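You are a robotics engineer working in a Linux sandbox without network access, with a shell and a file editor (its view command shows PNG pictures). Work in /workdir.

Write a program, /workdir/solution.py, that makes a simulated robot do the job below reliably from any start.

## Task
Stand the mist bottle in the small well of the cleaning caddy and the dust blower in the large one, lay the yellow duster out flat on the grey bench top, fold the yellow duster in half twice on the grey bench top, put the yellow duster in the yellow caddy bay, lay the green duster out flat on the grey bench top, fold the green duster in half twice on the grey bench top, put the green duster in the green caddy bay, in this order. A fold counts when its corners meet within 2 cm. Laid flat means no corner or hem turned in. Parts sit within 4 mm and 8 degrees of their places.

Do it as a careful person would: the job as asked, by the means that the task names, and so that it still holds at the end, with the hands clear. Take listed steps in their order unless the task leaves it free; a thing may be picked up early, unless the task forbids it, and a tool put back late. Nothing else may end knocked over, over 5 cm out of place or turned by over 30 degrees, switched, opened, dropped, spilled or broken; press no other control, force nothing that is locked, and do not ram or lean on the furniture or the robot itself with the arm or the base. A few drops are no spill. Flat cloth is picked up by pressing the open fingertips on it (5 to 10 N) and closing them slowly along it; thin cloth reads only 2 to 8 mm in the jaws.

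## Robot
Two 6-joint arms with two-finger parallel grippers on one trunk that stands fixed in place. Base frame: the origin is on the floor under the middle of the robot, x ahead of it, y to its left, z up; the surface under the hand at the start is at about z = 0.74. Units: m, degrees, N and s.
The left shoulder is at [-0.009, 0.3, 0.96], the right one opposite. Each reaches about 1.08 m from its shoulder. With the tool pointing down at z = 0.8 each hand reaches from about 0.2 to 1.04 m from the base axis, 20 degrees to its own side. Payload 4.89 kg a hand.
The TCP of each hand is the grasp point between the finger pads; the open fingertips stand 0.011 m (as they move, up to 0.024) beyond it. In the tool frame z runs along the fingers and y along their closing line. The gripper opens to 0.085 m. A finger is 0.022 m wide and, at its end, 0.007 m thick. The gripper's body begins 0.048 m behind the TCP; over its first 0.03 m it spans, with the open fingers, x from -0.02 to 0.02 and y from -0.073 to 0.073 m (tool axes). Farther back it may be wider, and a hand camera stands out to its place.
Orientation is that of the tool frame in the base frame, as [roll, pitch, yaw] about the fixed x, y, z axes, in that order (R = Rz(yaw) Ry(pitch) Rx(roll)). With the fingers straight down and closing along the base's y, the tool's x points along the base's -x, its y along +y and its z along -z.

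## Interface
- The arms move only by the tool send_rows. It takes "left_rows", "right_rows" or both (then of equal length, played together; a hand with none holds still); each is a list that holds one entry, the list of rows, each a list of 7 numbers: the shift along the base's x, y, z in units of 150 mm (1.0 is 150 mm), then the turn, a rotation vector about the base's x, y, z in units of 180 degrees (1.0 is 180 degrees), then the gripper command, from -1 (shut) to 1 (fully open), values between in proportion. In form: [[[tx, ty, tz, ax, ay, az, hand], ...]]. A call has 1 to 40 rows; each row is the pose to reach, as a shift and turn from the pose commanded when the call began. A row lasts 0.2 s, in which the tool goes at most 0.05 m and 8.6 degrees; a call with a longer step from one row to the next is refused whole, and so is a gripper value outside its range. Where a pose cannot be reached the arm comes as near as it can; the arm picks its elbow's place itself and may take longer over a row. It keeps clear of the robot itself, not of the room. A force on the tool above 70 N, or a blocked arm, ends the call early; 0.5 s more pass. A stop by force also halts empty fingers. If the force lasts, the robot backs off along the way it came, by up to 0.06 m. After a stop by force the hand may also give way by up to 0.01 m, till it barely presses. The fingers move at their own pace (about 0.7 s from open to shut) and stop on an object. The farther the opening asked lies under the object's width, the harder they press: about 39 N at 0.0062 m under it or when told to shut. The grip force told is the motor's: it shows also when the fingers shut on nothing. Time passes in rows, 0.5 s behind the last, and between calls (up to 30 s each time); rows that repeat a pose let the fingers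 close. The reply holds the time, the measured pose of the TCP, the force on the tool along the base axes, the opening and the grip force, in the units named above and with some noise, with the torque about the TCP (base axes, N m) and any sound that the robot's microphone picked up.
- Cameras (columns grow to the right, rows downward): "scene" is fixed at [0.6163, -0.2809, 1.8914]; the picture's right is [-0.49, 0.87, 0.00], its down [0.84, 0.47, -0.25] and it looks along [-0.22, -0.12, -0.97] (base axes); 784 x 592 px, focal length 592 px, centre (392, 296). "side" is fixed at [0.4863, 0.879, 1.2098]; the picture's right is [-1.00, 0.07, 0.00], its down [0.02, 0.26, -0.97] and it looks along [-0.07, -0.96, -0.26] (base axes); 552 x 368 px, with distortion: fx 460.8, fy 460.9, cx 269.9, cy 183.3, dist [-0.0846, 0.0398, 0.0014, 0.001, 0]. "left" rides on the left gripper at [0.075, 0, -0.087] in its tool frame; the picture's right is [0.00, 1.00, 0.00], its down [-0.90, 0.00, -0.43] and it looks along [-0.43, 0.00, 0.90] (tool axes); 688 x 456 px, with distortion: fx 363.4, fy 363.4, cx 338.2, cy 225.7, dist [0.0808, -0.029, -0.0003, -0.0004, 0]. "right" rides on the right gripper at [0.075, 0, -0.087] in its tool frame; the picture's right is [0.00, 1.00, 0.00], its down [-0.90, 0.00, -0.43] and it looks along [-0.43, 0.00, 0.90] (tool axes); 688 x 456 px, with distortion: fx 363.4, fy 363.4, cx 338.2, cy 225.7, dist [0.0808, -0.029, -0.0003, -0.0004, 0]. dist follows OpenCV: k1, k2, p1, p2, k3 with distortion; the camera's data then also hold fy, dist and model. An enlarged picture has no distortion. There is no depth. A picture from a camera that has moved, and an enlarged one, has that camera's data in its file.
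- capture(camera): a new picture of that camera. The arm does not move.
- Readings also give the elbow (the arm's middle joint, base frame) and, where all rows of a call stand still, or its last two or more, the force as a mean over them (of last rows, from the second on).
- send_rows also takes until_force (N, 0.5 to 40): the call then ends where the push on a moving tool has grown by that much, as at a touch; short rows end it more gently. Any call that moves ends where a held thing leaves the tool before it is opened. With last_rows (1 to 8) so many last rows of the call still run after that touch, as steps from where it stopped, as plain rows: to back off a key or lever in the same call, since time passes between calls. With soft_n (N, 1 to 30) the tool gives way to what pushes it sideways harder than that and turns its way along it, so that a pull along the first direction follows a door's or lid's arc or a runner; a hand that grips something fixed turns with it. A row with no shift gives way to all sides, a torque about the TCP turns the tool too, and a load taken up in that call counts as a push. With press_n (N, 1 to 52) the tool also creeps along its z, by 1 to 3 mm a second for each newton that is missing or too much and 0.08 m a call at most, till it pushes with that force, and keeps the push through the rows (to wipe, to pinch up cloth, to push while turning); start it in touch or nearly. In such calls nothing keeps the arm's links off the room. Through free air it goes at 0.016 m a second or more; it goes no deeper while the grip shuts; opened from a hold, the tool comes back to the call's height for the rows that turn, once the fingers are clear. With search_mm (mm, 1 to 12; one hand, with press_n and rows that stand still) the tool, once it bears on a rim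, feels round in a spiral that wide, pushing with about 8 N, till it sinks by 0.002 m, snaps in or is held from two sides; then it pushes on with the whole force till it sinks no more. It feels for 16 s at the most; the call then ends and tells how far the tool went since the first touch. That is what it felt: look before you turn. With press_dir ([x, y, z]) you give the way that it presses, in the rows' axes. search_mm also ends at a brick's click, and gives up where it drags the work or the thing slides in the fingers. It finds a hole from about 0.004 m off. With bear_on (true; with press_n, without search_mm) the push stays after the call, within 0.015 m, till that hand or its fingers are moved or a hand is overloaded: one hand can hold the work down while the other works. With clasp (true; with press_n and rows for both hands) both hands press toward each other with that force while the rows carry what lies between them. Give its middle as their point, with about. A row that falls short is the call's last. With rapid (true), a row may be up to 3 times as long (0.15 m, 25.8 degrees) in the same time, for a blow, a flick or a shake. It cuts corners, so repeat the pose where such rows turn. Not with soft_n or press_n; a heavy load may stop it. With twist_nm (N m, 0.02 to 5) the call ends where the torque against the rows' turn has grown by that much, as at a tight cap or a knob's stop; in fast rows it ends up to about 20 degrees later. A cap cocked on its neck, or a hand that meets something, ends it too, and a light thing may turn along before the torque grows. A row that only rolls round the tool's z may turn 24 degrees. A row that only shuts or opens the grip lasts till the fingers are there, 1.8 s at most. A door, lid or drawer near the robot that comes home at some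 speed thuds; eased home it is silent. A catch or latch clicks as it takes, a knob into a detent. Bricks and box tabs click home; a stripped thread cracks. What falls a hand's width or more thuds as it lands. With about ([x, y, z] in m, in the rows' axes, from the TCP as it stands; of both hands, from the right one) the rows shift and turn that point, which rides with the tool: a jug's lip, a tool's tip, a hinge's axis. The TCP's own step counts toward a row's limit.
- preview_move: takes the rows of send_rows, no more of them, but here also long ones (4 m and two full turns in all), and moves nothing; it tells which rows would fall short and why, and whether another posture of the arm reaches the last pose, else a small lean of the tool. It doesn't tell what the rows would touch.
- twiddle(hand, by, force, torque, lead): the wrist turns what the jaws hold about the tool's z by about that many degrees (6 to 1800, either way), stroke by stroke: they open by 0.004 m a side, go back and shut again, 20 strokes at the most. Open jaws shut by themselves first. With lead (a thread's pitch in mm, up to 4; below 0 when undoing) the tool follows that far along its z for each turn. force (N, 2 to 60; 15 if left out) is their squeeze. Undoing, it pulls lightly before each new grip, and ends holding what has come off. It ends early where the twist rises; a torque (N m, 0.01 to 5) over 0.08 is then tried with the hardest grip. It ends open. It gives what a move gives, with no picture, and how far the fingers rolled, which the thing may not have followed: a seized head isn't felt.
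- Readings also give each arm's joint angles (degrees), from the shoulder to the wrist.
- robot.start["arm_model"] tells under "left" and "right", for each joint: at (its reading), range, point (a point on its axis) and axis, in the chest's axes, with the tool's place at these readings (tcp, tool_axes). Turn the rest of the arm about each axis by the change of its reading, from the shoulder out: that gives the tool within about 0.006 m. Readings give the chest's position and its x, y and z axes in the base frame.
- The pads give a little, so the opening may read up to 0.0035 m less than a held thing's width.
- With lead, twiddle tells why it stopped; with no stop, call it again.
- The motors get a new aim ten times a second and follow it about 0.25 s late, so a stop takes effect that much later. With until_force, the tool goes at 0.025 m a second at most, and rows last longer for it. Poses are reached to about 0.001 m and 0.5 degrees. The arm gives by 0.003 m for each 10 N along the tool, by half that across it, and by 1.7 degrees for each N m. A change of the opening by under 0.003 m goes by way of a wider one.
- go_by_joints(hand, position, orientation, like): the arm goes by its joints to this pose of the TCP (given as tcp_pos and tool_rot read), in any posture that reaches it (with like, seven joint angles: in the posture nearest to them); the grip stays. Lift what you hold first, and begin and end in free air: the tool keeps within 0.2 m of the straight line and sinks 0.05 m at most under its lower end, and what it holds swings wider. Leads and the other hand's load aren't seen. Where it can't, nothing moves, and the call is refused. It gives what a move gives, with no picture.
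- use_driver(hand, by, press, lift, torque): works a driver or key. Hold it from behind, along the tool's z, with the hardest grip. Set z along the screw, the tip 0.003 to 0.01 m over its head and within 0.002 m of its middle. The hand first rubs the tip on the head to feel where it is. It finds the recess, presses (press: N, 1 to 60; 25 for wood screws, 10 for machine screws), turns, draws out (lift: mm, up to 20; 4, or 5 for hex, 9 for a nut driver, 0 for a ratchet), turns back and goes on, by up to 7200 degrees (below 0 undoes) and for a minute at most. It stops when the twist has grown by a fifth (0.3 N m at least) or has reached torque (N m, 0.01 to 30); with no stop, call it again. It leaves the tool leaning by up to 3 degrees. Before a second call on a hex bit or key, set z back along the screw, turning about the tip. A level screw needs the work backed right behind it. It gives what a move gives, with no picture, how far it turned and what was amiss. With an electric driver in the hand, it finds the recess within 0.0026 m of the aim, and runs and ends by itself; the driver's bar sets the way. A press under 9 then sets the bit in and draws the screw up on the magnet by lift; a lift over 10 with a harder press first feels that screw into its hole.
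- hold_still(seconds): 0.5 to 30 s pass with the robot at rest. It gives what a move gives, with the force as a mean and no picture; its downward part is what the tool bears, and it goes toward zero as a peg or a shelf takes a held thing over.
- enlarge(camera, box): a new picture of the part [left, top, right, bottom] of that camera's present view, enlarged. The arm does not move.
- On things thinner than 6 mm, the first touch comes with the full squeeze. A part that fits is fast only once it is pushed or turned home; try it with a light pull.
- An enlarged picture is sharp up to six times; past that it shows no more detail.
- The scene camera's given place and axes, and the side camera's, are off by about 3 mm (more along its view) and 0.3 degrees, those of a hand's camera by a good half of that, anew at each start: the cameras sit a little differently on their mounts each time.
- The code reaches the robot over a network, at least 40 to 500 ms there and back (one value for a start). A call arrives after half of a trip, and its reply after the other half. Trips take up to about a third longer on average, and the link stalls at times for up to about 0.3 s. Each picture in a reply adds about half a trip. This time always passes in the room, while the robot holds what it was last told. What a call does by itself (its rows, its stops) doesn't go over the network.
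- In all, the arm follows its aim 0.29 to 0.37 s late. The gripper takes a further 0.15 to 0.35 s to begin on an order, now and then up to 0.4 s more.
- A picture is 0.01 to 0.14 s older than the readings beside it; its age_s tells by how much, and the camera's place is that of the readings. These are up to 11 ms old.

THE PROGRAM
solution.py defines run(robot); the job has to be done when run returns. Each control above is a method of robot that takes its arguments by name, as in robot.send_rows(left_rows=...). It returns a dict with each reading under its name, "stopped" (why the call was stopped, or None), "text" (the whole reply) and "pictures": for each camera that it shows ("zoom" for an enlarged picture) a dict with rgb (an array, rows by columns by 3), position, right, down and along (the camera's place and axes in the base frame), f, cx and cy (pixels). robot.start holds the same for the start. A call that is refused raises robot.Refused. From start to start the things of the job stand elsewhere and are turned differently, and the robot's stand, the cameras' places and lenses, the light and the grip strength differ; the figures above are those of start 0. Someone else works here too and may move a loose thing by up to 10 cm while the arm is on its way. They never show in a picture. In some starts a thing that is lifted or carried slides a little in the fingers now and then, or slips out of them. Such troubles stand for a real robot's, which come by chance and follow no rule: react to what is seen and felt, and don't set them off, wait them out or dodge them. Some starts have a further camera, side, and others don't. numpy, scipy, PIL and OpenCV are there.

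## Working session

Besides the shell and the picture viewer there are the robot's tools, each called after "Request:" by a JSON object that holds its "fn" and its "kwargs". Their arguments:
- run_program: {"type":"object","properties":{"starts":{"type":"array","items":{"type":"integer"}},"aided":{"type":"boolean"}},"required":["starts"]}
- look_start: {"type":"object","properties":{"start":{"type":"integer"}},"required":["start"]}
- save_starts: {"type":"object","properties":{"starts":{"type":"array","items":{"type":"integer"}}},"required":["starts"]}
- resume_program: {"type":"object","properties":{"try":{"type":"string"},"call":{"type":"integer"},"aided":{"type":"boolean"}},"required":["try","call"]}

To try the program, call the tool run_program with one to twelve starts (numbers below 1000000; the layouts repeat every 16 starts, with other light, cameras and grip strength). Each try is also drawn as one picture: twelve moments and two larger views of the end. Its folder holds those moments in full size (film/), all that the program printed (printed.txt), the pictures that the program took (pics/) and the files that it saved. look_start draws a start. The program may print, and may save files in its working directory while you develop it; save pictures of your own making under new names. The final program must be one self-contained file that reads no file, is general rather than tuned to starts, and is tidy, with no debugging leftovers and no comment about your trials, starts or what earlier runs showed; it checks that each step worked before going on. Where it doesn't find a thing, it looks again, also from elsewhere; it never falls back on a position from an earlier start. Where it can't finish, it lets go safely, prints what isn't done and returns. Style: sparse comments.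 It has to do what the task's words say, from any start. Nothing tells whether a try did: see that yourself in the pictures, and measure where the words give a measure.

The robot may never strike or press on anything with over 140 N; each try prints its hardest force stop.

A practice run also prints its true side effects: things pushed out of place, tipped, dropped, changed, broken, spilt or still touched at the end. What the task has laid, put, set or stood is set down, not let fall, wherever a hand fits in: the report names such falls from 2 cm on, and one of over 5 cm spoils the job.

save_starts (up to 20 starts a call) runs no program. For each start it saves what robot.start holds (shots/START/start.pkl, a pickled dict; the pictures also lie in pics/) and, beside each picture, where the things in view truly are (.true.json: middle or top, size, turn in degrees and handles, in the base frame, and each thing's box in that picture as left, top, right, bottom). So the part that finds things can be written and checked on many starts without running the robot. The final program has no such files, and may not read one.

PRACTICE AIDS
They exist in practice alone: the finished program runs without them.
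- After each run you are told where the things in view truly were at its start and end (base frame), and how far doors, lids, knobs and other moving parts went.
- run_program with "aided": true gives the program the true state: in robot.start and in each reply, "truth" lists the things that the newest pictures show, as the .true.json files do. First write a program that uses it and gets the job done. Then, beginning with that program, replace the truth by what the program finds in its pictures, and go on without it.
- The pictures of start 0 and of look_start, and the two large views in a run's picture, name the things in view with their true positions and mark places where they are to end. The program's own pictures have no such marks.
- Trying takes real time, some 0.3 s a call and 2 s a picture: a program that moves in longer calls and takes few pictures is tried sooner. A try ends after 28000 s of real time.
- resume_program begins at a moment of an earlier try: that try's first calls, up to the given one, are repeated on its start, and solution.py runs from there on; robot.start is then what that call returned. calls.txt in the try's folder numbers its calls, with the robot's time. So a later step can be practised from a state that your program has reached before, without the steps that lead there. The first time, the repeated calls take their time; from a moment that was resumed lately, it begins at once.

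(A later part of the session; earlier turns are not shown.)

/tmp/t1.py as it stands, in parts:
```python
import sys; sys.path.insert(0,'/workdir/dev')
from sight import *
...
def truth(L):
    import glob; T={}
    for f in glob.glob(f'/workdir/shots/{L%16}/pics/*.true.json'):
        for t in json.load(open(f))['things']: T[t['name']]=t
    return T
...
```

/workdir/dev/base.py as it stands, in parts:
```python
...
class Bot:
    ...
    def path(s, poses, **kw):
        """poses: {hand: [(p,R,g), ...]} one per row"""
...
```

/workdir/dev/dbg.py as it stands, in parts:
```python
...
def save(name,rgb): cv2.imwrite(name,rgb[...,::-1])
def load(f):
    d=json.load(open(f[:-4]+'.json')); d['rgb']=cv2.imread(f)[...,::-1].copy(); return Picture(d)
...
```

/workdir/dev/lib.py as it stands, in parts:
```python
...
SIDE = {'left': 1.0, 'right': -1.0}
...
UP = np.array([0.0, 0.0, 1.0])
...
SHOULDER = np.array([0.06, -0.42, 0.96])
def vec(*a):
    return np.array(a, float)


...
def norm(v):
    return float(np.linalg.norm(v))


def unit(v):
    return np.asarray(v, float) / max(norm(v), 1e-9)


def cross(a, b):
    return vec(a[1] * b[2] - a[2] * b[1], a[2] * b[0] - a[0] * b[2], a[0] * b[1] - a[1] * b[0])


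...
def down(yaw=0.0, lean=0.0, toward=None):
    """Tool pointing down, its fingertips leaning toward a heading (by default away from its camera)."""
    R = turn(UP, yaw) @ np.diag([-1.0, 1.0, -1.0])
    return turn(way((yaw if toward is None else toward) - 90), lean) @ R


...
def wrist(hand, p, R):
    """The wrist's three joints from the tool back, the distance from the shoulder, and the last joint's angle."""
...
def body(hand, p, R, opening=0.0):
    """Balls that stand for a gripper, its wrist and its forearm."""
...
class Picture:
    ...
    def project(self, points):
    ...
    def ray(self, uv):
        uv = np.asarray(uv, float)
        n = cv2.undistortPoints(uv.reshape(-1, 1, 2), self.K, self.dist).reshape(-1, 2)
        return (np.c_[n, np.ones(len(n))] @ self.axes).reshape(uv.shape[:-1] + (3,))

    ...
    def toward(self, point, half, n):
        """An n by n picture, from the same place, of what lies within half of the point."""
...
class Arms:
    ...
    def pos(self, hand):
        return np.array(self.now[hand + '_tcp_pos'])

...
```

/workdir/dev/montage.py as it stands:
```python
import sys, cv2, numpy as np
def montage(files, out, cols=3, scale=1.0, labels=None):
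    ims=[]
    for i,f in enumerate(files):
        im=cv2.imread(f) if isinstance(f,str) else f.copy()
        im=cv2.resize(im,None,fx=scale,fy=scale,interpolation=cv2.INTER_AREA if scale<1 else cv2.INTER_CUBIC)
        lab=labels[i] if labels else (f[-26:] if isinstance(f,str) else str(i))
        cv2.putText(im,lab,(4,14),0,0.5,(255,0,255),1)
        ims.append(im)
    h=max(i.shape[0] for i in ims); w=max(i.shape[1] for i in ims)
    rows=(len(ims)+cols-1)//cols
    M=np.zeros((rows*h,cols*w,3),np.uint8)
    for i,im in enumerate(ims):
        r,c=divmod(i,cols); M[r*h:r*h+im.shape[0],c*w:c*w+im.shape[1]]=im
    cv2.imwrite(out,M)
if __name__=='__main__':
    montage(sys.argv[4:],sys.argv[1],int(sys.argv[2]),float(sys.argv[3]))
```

```bash
cd /workdir; grep -h -B2 -A1 "stopped in row" runs/019_start115/log.txt runs/020_start149/log.txt | cut -c1-330 | head -24; echo; grep -B6 -A2 -i "force" runs/019_start131/log.txt | cut -c1-260 | head -30; echo; grep -h "note:" runs/019_*/log.txt runs/020_*/log.txt | sed 's/^[^ ]* *note: //; s/[0-9.-]\+/N/g' | cut -c1-170 | sort | uniq -c | sort -rn | head -20
```

```text
[671|1541|c347]    note: the left forearm leant on something, up to 40 N
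[671|1541|c347]    note: stops so far: 1
[671|1541|c347]    note: stopped in row 6 (left hand): the arm was blocked (forearm on something outside); the commanded pose is now the measured one
[671|1541|c347] MISHAP stopped in row 6 (left hand): the arm was blocked (forearm on something outside); the commanded pose is now the measured one left [0.9741, 0.1397, 0.8586] [178.1, 24.9, 98.4] F[-0.2, -0.4, -0.2] w=0.0 ff=33.3 right [0.7141, 0.0411, 0.86] [-179.8, 0.2, -170.5] F[0.6, 0.7, 1.3] w=0.0 ff=32.5
[672|1542|c348]    note: the left forearm leant on something, up to 14 N
--
[673|1543|c349]    note: the left forearm leant on something, up to 36 N
[673|1543|c349]    note: stops so far: 2
[673|1543|c349]    note: stopped in row 2 (left hand): the arm was blocked; the commanded pose is now the measured one
[673|1543|c349] MISHAP stopped in row 2 (left hand): the arm was blocked; the commanded pose is now the measured one left [0.9647, 0.1414, 0.8588] [179.0, 24.5, 100.3] F[0.4, 0.4, -0.4] w=0.0398 ff=0.0 right [0.7152, 0.0386, 0.8659] [-179.8, 0.2, -170.9] F[-0.5, -1.4, 0.4] w=0.0402 ff=1.2
[675|1543|c350]    note: the left forearm leant on something, up to 12 N
--
[676|1544|c351]    note: the left forearm leant on something, up to 36 N
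[676|1544|c351]    note: stops so far: 3
[676|1544|c351]    note: stopped in row 2 (left hand): the arm was blocked; the commanded pose is now the measured one
[676|1544|c351] MISHAP stopped in row 2 (left hand): the arm was blocked; the commanded pose is now the measured one left [0.956, 0.1436, 0.8592] [179.7, 23.9, 101.9] F[0.0, 0.2, 0.0] w=0.0852 ff=0.0 right [0.7154, 0.0357, 0.871] [-179.8, 0.1, -171.1] F[0.2, -0.8, 1.5] w=0.0852 ff=0.1
[677|1545|c352]    note: the left forearm leant on something, up to 9 N
--
[678|1546|c353]    note: the left forearm leant on something, up to 28 N
[678|1546|c353]    note: stops so far: 4
[678|1546|c353]    note: stopped in row 2 (left hand): the arm was blocked; the commanded pose is now the measured one
[678|1546|c353] MISHAP stopped in row 2 (left hand): the arm was blocked; the commanded pose is now the measured one left [0.9483, 0.1462, 0.8589] [-179.5, 23.2, 103.7] F[-0.2, -0.1, -0.5] w=0.0852 ff=0.1 right [0.7164, 0.0321, 0.8773] [-179.8, 0.2, -171.3] F[0.3, -0.2, 0.6] w=0.0852 ff=0.1
[678|1546|c354]    note: the left forearm leant on something, up to 7 N
--

[1096|2013|c457] pressed right [0.8752, -0.1212, 0.7648] [-179.6, 8.0, -73.5] F[-0.37, -0.2, 3.73] w=0.0408 ff=1.1
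[1105|2048|c459] pinched right [0.8763, -0.1205, 0.767] [-179.7, 8.3, -73.4] F[0.05, 0.29, 1.69] w=0.0038 ff=24.8
[1110|2070|c461] tauten 0.008699 1.526
[1110|2070|c461] hung right [0.8731, -0.127, 0.912] [179.5, 7.9, -74.1] F[-0.1, 1.4, -0.7] w=0.0038 ff=25.1
[1110|2070|c461] hung left [0.8356, 0.0047, 0.9101] [179.2, -23.8, -73.5] F[0.5, -1.6, -0.5] w=0.0039 ff=25.0
[1114|2093|c464]    note: stops so far: 1, the hardest at 70 N
[1114|2093|c464]    note: stopped in row 3 (right hand): the force on the tool passed its limit at 70 N (the readings are from after the stop); the commanded pose is now the measured one
[1114|2093|c464] MISHAP stopped in row 3 (right hand): the force on the tool passed its limit at 70 N (the readings are from after the stop); the commanded pose is now the measured one
[1116|2100|c465]    note: stops so far: 1, the hardest at 70 N

    282 stops so far: N
    185 hardest press of base, trunk or arm so far: N N
     25 the left forearm leant on something, up to N N
      6 stopped in row N (left hand): the arm was blocked; the commanded pose is now the measured one
      5 stopped in row N (left hand): the held thing left the tool; the commanded pose is now the measured one
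      5 stopped in row N (left hand): the arm was blocked (forearm on something outside); the commanded pose is now the measured one
      3 left hand out of reach, approached as far as the arm can: row N (row N: joint N at its end (N is at the shoulder); short by N m and N degrees)
      2 stops so far: N, the hardest at N N
      1 stopped in row N (right hand): the force on the tool passed its limit at N N (the readings are from after the stop); the commanded pose is now the measured one
      1 right hand out of reach, approached as far as the arm can: row N (row N: joint N at its end (N is at the shoulder); short by N m and N degrees)
```

```bash
cd /workdir; grep -n -m3 -B8 "leant on" runs/019_start115/log.txt | cut -c1-300 | head -14; grep -n -m1 -B6 -A4 "leant on" runs/020_start149/log.txt | cut -c1-330; grep -l "leant on" runs/01[5-9]_*/log.txt runs/020_*/log.txt; python3 - <<'E'
import sys; sys.path.insert(0,'dev')
from dbg import *
p=vec(0.9741,0.1397,0.8586); R=Rot.from_euler('xyz',[178.1,24.9,98.4],degrees=True).as_matrix()
print(wrist('left',p,R)); print(body('left',p,R)[-13:].round(3))
E
tail -3 runs/019_start115/calls.txt | cut -c1-300; sed -n 463,465p runs/019_start131/calls.txt | cut -c1-200
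```

```text
183-[642|1476|c331] taut 0.1887 pull 2.35 spin -5.003 away False 0.0028 0.0022
184-[647|1492|c334] laid True left [0.757, 0.0415, 0.7704] [-179.9, -7.8, -133.3] F[0.5, -0.3, -0.5] w=0.0028 ff=41.5 right [0.7538, -0.1315, 0.7701] [180.0, -0.2, 134.8] F[-0.1, 0.2, -0.1] w=0.0022 ff=41.3
185-[650|1498|c336] landed left [0.7566, 0.0411, 0.7673] [-179.9, -7.7, -133.3] F[-0.51, 0.14, 3.94] w=0.0028 ff=41.6
186-[650|1498|c336] landed right [0.7539, -0.1318, 0.7661] [180.0, -0.1, 134.8] F[-0.46, -0.06, 3.57] w=0.0022 ff=41.8
187-[652|1504|c337] unpinched left [0.7334, 0.0617, 0.7637] [-179.9, -7.6, -133.3] F[0.3, -0.1, 1.8] w=0.0501 ff=0.5
188-[652|1504|c337] unpinched right [0.732, -0.1539, 0.7627] [179.9, 0.0, 134.9] F[0.1, 0.8, 3.1] w=0.05 ff=0.5
189-[657|1511|c341] look L26 right area 0.9274 sides [0.258,0.291,0.294,0.289] top 0.03451 wavy 0.0142 blunt [0.011,0.009,0.01,0.009] keen [31.,71.,79.,73.] corners (0.9901 0.7497 0.5944 0.4532 0)
190-[667|1530|c345] drawn [[0.034,0.006,0.],[-0.014,0.01,0.]] left [0.972, 0.0898, 0.7673] [179.9, 24.2, 99.3] F[-2.6, 0.1, 4.8] w=0.0 ff=33.4 right [0.7148, 0.0948, 0.7656] [-180.0, 0.3, -170.5] F[2.7, -1.8, 3.2] w=0.0 ff=33.4
191:[671|1541|c347]    note: the left forearm leant on something, up to 40 N
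192-[671|1541|c347]    note: stops so far: 1
193-[671|1541|c347]    note: stopped in row 6 (left hand): the arm was blocked (forearm on something outside); the commanded pose is now the measured one
194-[671|1541|c347] MISHAP stopped in row 6 (left hand): the arm was blocked (forearm on something outside); the commanded pose is now the measured one left [0.9741, 0.1397, 0.8586] [178.1, 24.9, 98.4] F[-0.2, -0.4, -0.2] w=0.0 ff=33.3 right [0.7141, 0.0411, 0.86] [-179.8, 0.2, -170.5] F[0.6, 0.7, 1
195:[672|1542|c348]    note: the left forearm leant on something, up to 14 N
196-[672|1542|c348]    note: stops so far: 1
32-[110|359|c44] landed left [0.7328, 0.0867, 0.7674] [-180.0, 24.4, -154.0] F[-0.02, -1.71, 3.12] w=0.002 ff=25.4
33-[110|359|c44] landed right [0.742, -0.0907, 0.7712] [-179.9, 8.0, -24.1] F[-0.01, 0.66, 3.97] w=0.0022 ff=25.4
34-[112|367|c45] unpinched left [0.7209, 0.1153, 0.7642] [-179.5, 24.2, -154.0] F[0.2, -2.3, 2.2] w=0.0505 ff=0.0
35-[112|367|c45] unpinched right [0.728, -0.1188, 0.7634] [-179.9, 8.0, -24.0] F[0.4, 1.7, 3.5] w=0.0506 ff=1.0
36-[120|381|c49] look L04 right area 0.8563 sides [0.281,0.27,0.25,0.283] top 0.05075 wavy 0.01773 blunt [0.012,0.005,0.007,0.02] keen [53.,74.,75.,57.] corners (1 1 0.9883 0.8818 0)
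37-[132|402|c53] drawn [[-0.012,-0.016,0.],[0.057,-0.013,0.]] left [0.7056, -0.1304, 0.7676] [-179.9, 24.3, -171.8] F[4.3, 0.9, 3.7] w=0.0001 ff=18.8 right [0.9814, -0.1537, 0.7673] [-180.0, 15.6, -147.8] F[-5.5, 0.6, 3.8] w=0.0001 ff=21.2
38:[139|410|c55]    note: the left forearm leant on something, up to 31 N
39-[139|410|c55]    note: stops so far: 1
40-[139|410|c55]    note: stopped in row 19 (left hand): the arm was blocked; the commanded pose is now the measured one
41-[139|410|c55] MISHAP stopped in row 19 (left hand): the arm was blocked; the commanded pose is now the measured one left [0.9372, 0.2768, 0.9525] [179.5, 16.8, 137.9] F[-0.8, -0.9, 0.1] w=0.0001 ff=18.9 right [0.7456, -0.1071, 0.9494] [-179.7, 9.4, -150.4] F[-0.5, 0.3, -0.4] w=0.0001 ff=21.2
42-[140|411|c56]    note: the left forearm leant on something, up to 6 N
runs/016_start10/log.txt
runs/016_start15/log.txt
runs/016_start4/log.txt
runs/017_start48/log.txt
runs/019_start115/log.txt
runs/020_start149/log.txt
(array([[0.95128621, 0.2392701 , 1.07798397],
       [0.85222448, 0.24444358, 1.06533447],
       [0.85921309, 0.37826121, 1.06533447]]), 0.8072044588725079, np.float64(-76.64747474378063))
[[0.951 0.239 1.078 0.058]
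 [0.902 0.242 1.072 0.058]
 [0.852 0.244 1.065 0.058]
 [0.855 0.289 1.065 0.058]
 [0.857 0.334 1.065 0.058]
 [0.859 0.378 1.065 0.058]
 [0.801 0.381 1.067 0.058]
 [0.743 0.384 1.069 0.058]
 [0.684 0.387 1.071 0.058]
 [0.626 0.39  1.073 0.058]
 [0.568 0.393 1.075 0.058]
 [0.509 0.397 1.076 0.058]
 [0.832 0.245 1.063 0.058]]
475 931.6 s enlarge
476 935.6 s send_rows
477 935.7 s enlarge
463 1113.0 s send_rows
464 1114.4 s send_rows
465 1116.5 s send_rows
```

```bash
cd /workdir; python3 dev/montage.py /tmp/m.png 2 1 shots/3/pics/000_scene.png shots/5/pics/000_scene.png shots/3/pics/000_side.png shots/0/pics/000_side.png 2>&1 | tail -1; ls shots/5/pics
```

```text
000_left.json
000_left.png
000_left.true.json
000_right.json
000_right.png
000_right.true.json
000_scene.json
000_scene.png
000_scene.true.json
000_side.json
000_side.png
000_side.true.json
```

View /tmp/m.png

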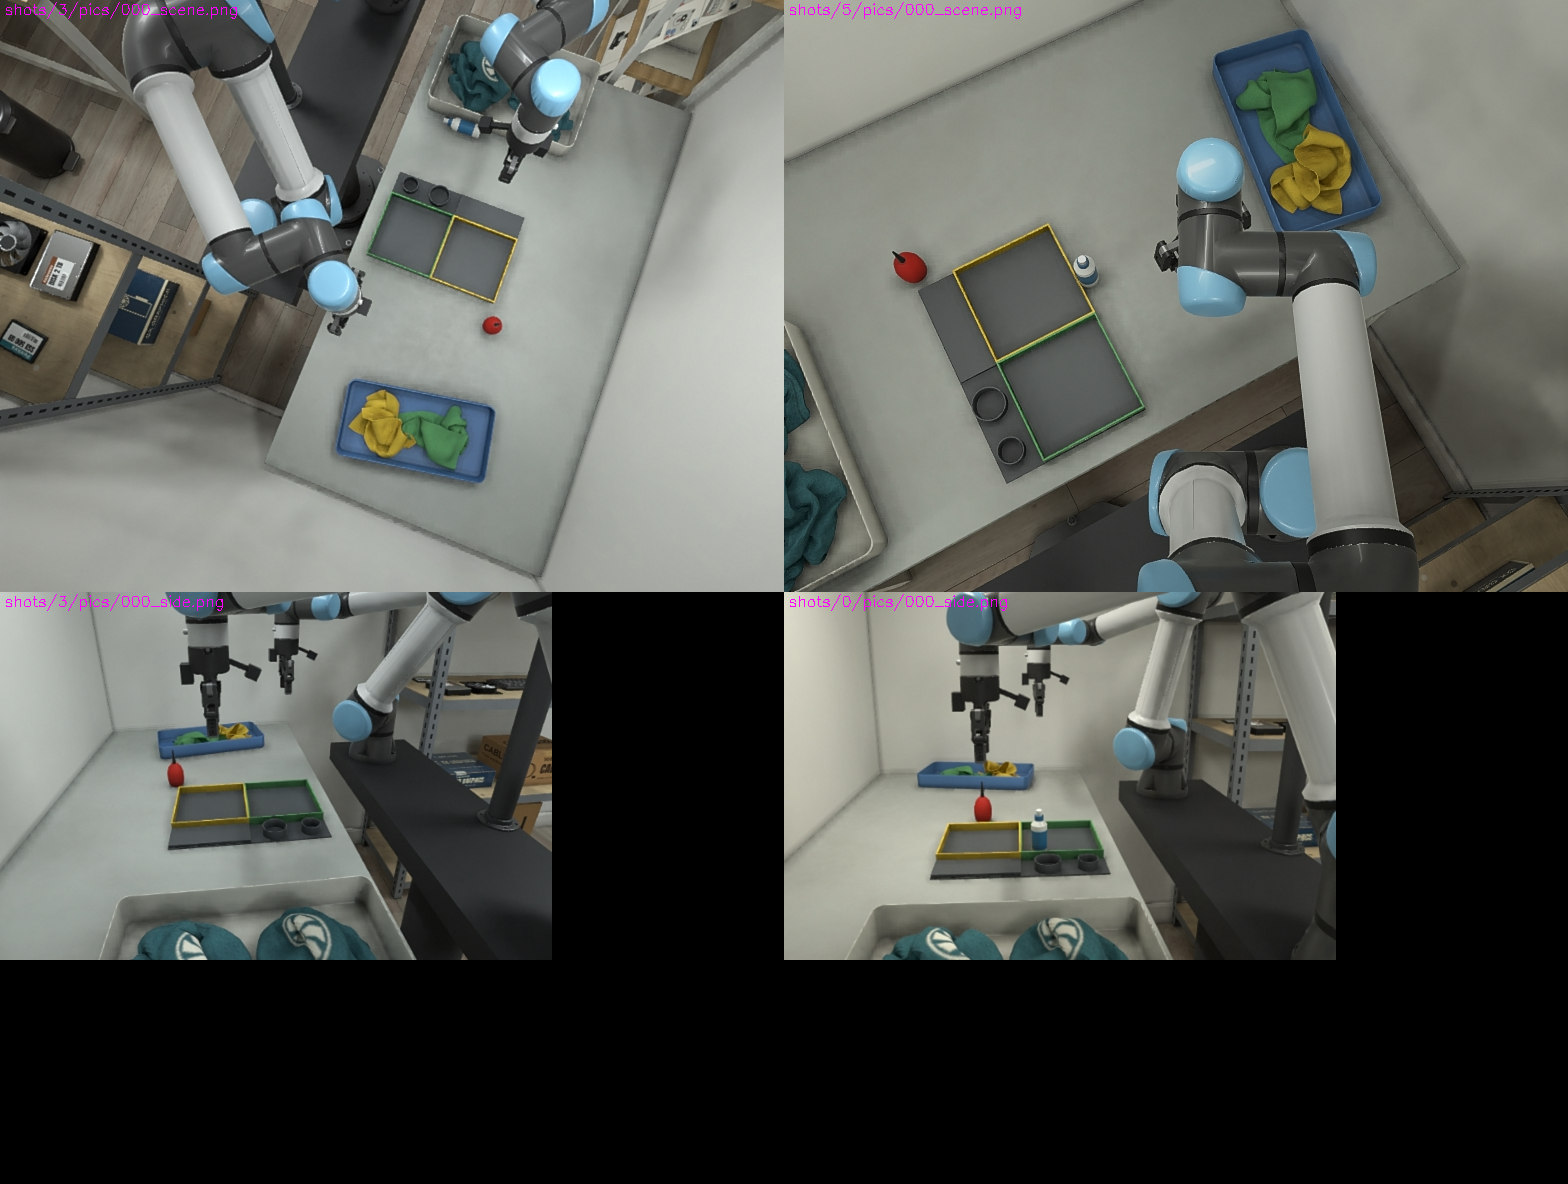

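```bash
cd /workdir; for d in 016_start10 016_start15 016_start4 017_start48; do grep -m1 -B1 -A3 "leant on" runs/$d/log.txt | cut -c1-300; echo; done; python3 - <<'E'
import pickle,cv2,numpy as np
ims=[pickle.load(open(f'dev/data/O{s}.pkl','rb'))[0]['rgb'][...,::-1] for s in (3,6)]
import glob
side=[cv2.resize(cv2.imread(f),(688,456)) for f in sorted(glob.glob('shots/*/pics/000_side.png'))]
print(sorted(glob.glob('shots/*/pics/000_side.png')))
sc=[cv2.resize(cv2.imread(f'shots/{s}/pics/000_scene.png'),(459,346)) for s in (0,1,2,4,6,7,8,9,10,11,12,13)]
a=np.hstack(ims); a=cv2.resize(a,(1836,608))
cv2.imwrite('/tmp/m.png',np.vstack([a]+[np.hstack(sc[i:i+4]) for i in (0,4,8)]))
E
```

```text
[3|2|c1] left [0.3589, 0.1505, 1.1987] [-180.0, 0.0, 180.0] F[-0.62, 0.51, -0.36] w=0.0851 ff=0.1 right [0.3587, -0.4508, 1.2005] [180.0, 0.0, 180.0] F[-0.38, 0.57, -0.25] w=0.0855 ff=0.1 (-0.041 0.456 1.371) (-0.1126 -0.3035 1.333)
[21|22|c13]    note: the right upper arm leant on something, up to 30 N
[21|22|c13]    note: stops so far: 1
[21|22|c13]    note: stopped in row 7 (right hand): the arm was blocked; the commanded pose is now the measured one
[25|26|c15]    note: the right upper arm leant on something, up to 5 N

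[4|2|c1] left [0.3605, 0.1521, 1.2019] [180.0, 0.0, -179.9] F[-0.53, 0.4, 0.01] w=0.0849 ff=0.1 right [0.3587, -0.4495, 1.2009] [-179.9, 0.0, -179.9] F[-0.1, 0.61, -0.15] w=0.0853 ff=0.0 (-0.0392 0.4541 1.371) (-0.1144 -0.3053 1.331)
[17|17|c11]    note: the right forearm leant on something, up to 36 N
[17|17|c11]    note: stops so far: 1
[17|17|c11]    note: stopped in row 6 (right hand): the arm was blocked (forearm on something outside); the commanded pose is now the measured one
[19|20|c13]    note: the right forearm leant on something, up to 15 N

[4|2|c1] left [0.3608, 0.1497, 1.1998] [-180.0, 0.0, -180.0] F[-0.54, 0.68, -0.56] w=0.0853 ff=0.0 right [0.3592, -0.4505, 1.2001] [-179.9, 0.1, -179.9] F[-0.49, 0.11, -0.1] w=0.0854 ff=0.1 (-0.0402 0.4545 1.373) (-0.1143 -0.3049 1.331)
[21|21|c11]    note: the right forearm leant on something, up to 71 N
[21|21|c11]    note: hardest press of base, trunk or arm so far: 71 N
[21|21|c11]    note: stops so far: 1
[21|21|c11]    note: stopped in row 12 (right hand): the arm was blocked (forearm on something outside); the commanded pose is now the measured one

[526|1670|c241] pressed right [1.0108, -0.1044, 0.7639] [179.7, 24.1, -153.3] F[-0.82, -0.53, 5.28] w=0.0506 ff=0.6
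[529|1679|c242]    note: the right forearm leant on something, up to 13 N
[529|1679|c242] pinched left [0.7984, -0.1671, 0.7672] [-179.7, 33.1, 151.6] F[-5.4, -3.8, 6.8] w=0.0026 ff=27.2
[529|1679|c242] pinched right [0.9996, -0.083, 0.7669] [-179.7, 24.4, -153.2] F[-0.6, -0.3, 3.0] w=0.0106 ff=26.8
[530|1683|c243]    note: left hand out of reach, approached as far as the arm can: row 1 (row 1: the arm would meet the other arm; short by 0.026 m and 1.0 degrees)

['shots/0/pics/000_side.png', 'shots/1/pics/000_side.png', 'shots/10/pics/000_side.png', 'shots/11/pics/000_side.png', 'shots/12/pics/000_side.png', 'shots/13/pics/000_side.png', 'shots/14/pics/000_side.png', 'shots/15/pics/000_side.png', 'shots/2/pics/000_side.png', 'shots/3/pics/000_side.png', 'shots/4/pics/000_side.png', 'shots/5/pics/000_side.png', 'shots/6/pics/000_side.png', 'shots/7/pics/000_side.png', 'shots/8/pics/000_side.png', 'shots/9/pics/000_side.png']
```

View /tmp/m.png

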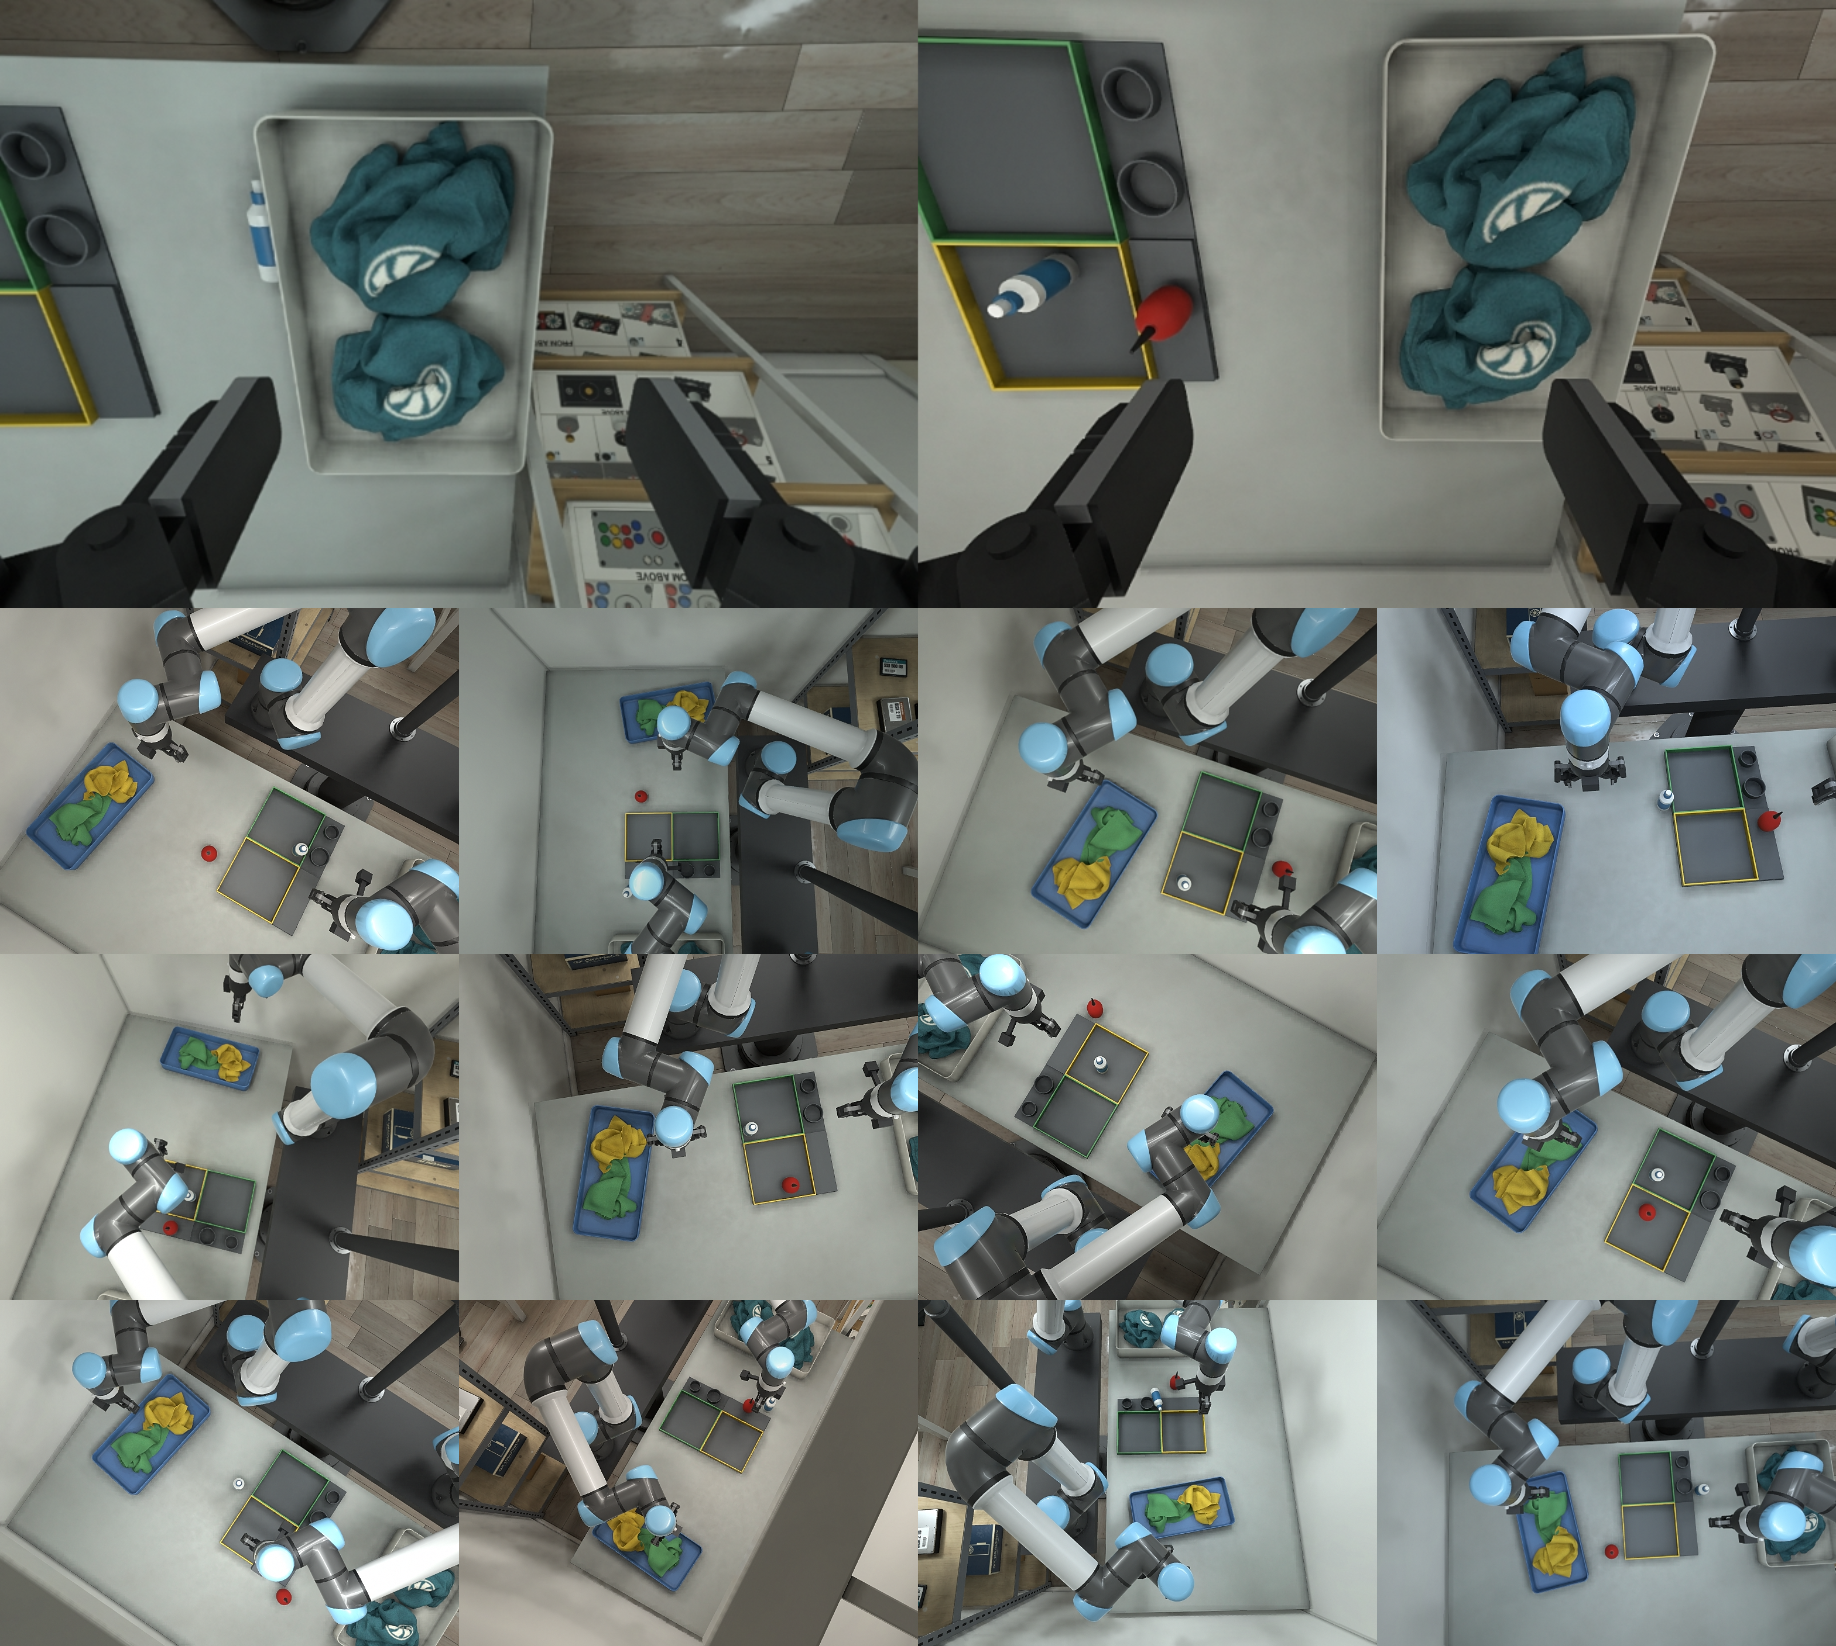

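```bash
cd /workdir; grep -l "note" runs/02[12]_*/log.txt; cat > /tmp/t6.py <<'E'
import sys; sys.path.insert(0,'/tmp')
from t1 import *
# rail of the display rack, on the plane of the bench's end
P=Picture(pickle.load(open('/workdir/dev/data/O3.pkl','rb'))[0]); k=688/918
for uv in ((530,440),(545,520),(570,600),(668,282),(800,395),(915,490)):
    d=P.ray(vec(*uv)*k)
    print(uv,[ (P.pos+d*(y-P.pos[1])/d[1]).round(2).tolist() for y in ((0.44,0.46) if uv[0]<600 else (0.9,1.0))])
def aim(target,dist,yaw,pitch):
    R=down(yaw,pitch-25.5); along=R@unit(vec(-.43,0,.9))
    return target-along*dist-R@vec(.075,0,-.087),R
def elbow(hand,p,R):
    joints, span, _ = wrist(hand, p, R); shoulder = SHOULDER * vec(1, -SIDE[hand], 1); u = unit(joints[2] - shoulder)
    return (joints[2] + shoulder) / 2 + np.sqrt(max(0.0, 0.409 ** 2 - (span / 2) ** 2)) * unit(UP - u[2] * u)
print(elbow('right',vec(.36,-.45,1.2),down()),elbow('right',vec(.33,-.3,1.2),down()),elbow('right',vec(.33,-.58,1.2),down()),elbow('right',vec(0.4234,-0.5857,1.0244),down()))
for s in (3,4,5,10,12,15):
    T=truth(s); cx,cy,_=T['grey bench top']['top']; c=vec(cx-0.27,cy+0.17,0.76)
    poses=[('W1',aim(c,0.36,70,45))]+[(n[5:7]+str(k),aim(np.array(T[n]['centre']),0.33,yaw,40)) for n in ('mist bottle','dust blower') for k,yaw in enumerate((-25,55))]
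    print(s,(cx,cy),[(n,elbow('right',*p).round(2).tolist()) for n,p in poses])
    for n,p in poses:
        d=pickle.load(open(f'/workdir/runs/016_start{s}/{n}.pkl','rb'))[0]; q=Picture(d); R=np.c_[cross(q.axes[0],0.9*q.axes[2]-0.43*q.axes[1]),q.axes[0],unit(0.9*q.axes[2]-0.43*q.axes[1])]; t=q.pos-R@vec(.075,0,-.087)
        if norm(t-p[0])>0.012: print('     stopped',n,t.round(3),elbow('right',t,R).round(3))
E
python3 /tmp/t6.py
python3 - <<'E'
import sys; sys.path.insert(0,'/workdir/dev')
from dbg import *
ims=[]
for s in (3,11,13,2):
    P=load(f'/workdir/shots/{s}/pics/000_scene.png'); im=P.rgb.copy(); print(s,P.pos)
    for x in (-0.1,-0.2,-0.3):
      for y in (-0.3,-0.5,-0.7):
        a,b=P.project(np.array([[x,y,0.0],[x,y,1.4]])).astype(int); cv2.line(im,tuple(map(int,a)),tuple(map(int,b)),{-0.1:(255,0,0),-0.2:(0,255,0),-0.3:(255,255,0)}[x],1); cv2.putText(im,f'{y}',tuple(map(int,a)),0,0.4,(255,255,255))
    ims.append(im)
save('/tmp/m.png',np.vstack([np.hstack(ims[:2]),np.hstack(ims[2:])]))
E
```

```text
(530, 440) [[0.73, 0.44, 0.74], [0.82, 0.46, 0.64]]
(545, 520) [[0.75, 0.44, 0.87], [0.83, 0.46, 0.79]]
(570, 600) [[0.71, 0.44, 0.99], [0.79, 0.46, 0.93]]
(668, 282) [[0.76, 0.9, 0.1], [0.85, 1.0, -0.11]]
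(800, 395) [[0.74, 0.9, 0.62], [0.83, 1.0, 0.5]]
(915, 490) [[0.73, 0.9, 0.83], [0.81, 1.0, 0.74]]
[-0.12305386 -0.30517612  1.30725749] [-0.16129386 -0.40837404  1.30376571] [-0.0546787  -0.25045826  1.314098  ] [-0.02915752 -0.33355494  1.34969115]
3 (0.648, -0.277) [('W1', [-0.22, -0.37, 1.25]), ('bo0', [0.14, -0.28, 1.34]), ('bo1', [0.06, -0.42, 1.37]), ('bl0', [0.06, -0.42, 1.37]), ('bl1', [0.11, -0.44, 1.37])]
4 (0.648, -0.227) [('W1', [-0.19, -0.43, 1.28]), ('bo0', [-0.16, -0.46, 1.3]), ('bo1', [-0.14, -0.29, 1.29]), ('bl0', [0.1, -0.39, 1.37]), ('bl1', [0.0, -0.43, 1.36])]
     stopped bo0 [ 0.341 -0.243  1.03 ] [-0.207 -0.457  1.268]
5 (0.648, -0.227) [('W1', [-0.19, -0.43, 1.28]), ('bo0', [-0.05, -0.44, 1.35]), ('bo1', [-0.04, -0.37, 1.35]), ('bl0', [0.21, -0.33, 1.33]), ('bl1', [0.17, -0.4, 1.35])]
10 (0.598, -0.077) [('W1', [-0.06, -0.5, 1.34]), ('bo0', [-0.06, -0.5, 1.34]), ('bo1', [-0.19, -0.36, 1.28]), ('bl0', [0.24, -0.24, 1.28]), ('bl1', [0.19, -0.35, 1.34])]
     stopped bo1 [ 0.337 -0.194  1.029] [-0.147 -0.496  1.305]
12 (0.598, -0.077) [('W1', [-0.06, -0.5, 1.34]), ('bo0', [0.13, -0.3, 1.34]), ('bo1', [0.05, -0.42, 1.37]), ('bl0', [0.19, -0.23, 1.3]), ('bl1', [0.13, -0.36, 1.36])]
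15 (0.648, -0.227) [('W1', [-0.19, -0.43, 1.28]), ('bo0', [-0.01, -0.47, 1.36]), ('bo1', [-0.15, -0.41, 1.31]), ('bl0', [0.21, -0.29, 1.32]), ('bl1', [0.16, -0.38, 1.35])]
     stopped bo0 [ 0.328 -0.19   1.03 ] [-0.195 -0.455  1.278]
3 [ 0.4651 -0.5671  1.9854]
11 [ 0.5678 -0.5768  2.3028]
13 [ 0.5325 -0.401   1.982 ]
2 [ 0.468  -0.3436  1.9289]
```

View /tmp/m.png

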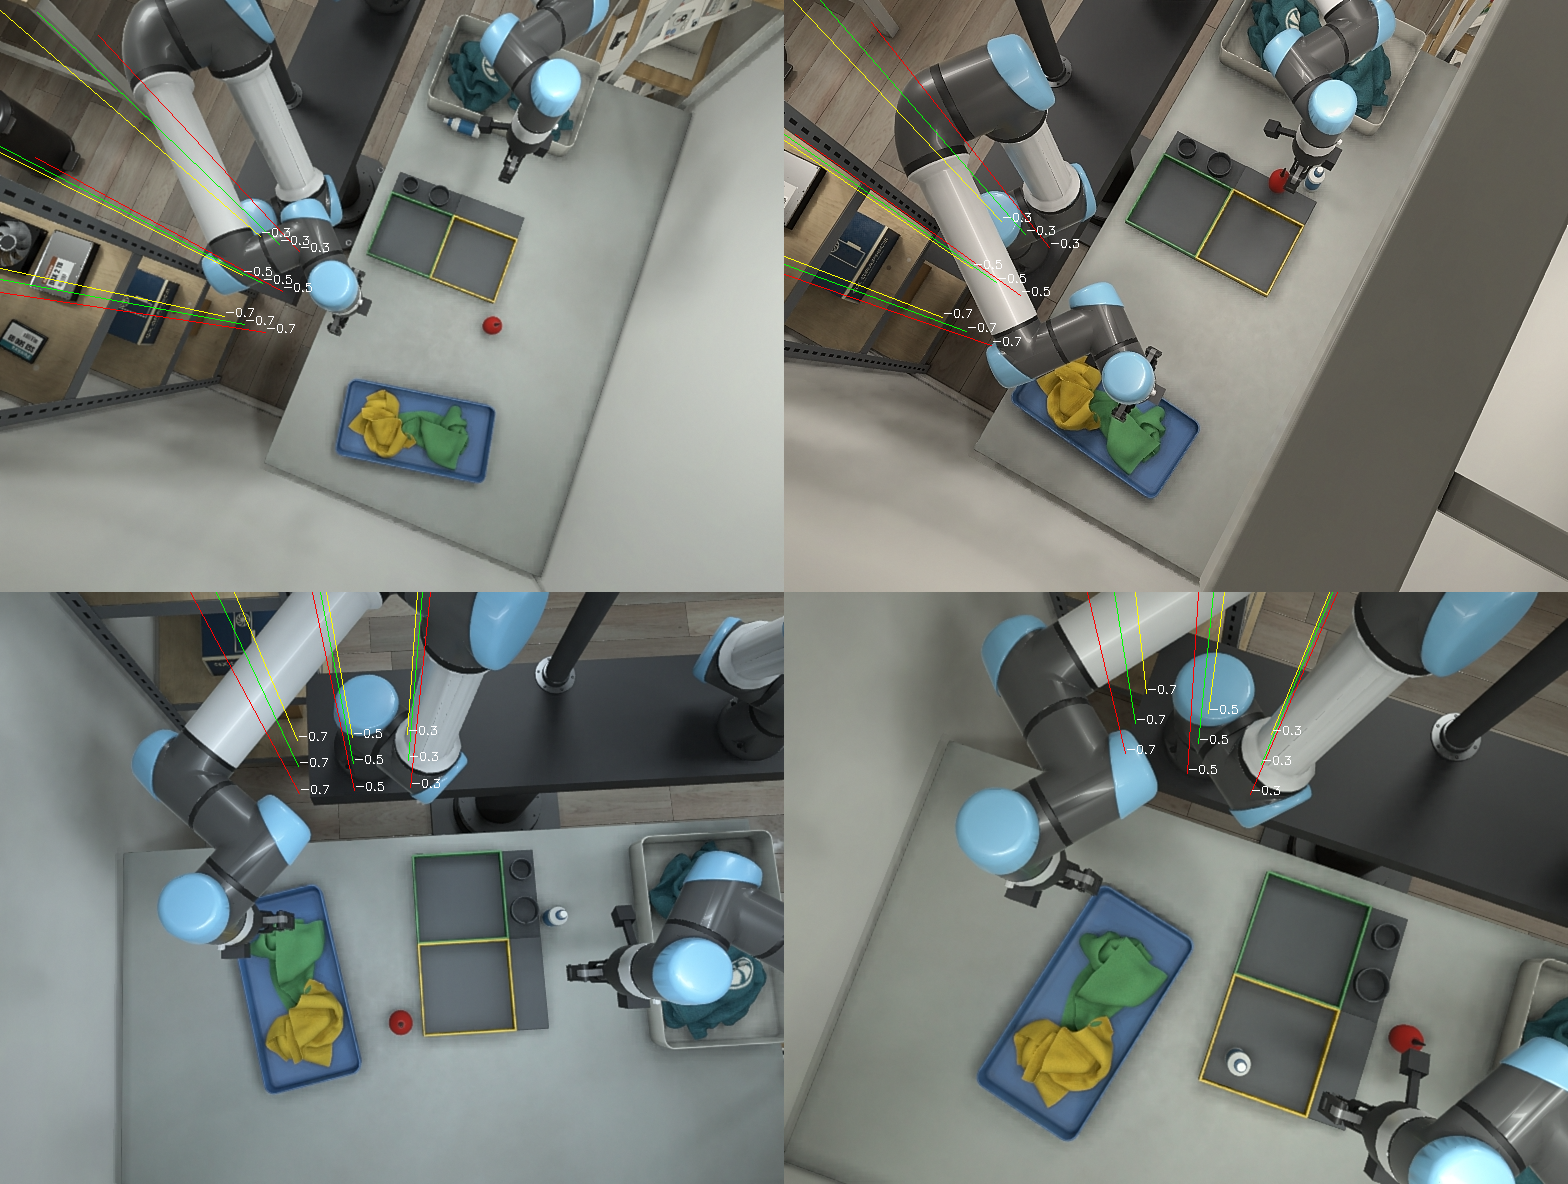

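```bash
cd /workdir; python3 - <<'E'
import sys; sys.path.insert(0,'/workdir/dev')
from dbg import *
ims=[]
for s in (3,0,4):
    st=pickle.load(open(f'/workdir/shots/{s}/start.pkl','rb')); P=Picture(st['pictures']['side' if s!=4 else 'scene']); h='left' if s!=4 else 'right'
    p=np.array(st[h+'_tcp_pos']); R=Rot.from_euler('xyz',st[h+'_tool_rot'],degrees=True).as_matrix()
    v=P.toward(p+UP*0.1,0.2,620); im=np.ascontiguousarray(v.rgb*1.0).astype(np.float32); im=(255*(im/255)**0.6).astype(np.uint8)
    for b in body(h,p,R,0.085):
        cv2.circle(im,tuple(map(int,v.project(b[:3]))),int(b[3]*v.f[0]/norm(b[:3]-v.pos)),(255,0,0),1)
    ims.append(im)
save('/tmp/m.png',np.hstack(ims))
E
```

```text
(no output)
```

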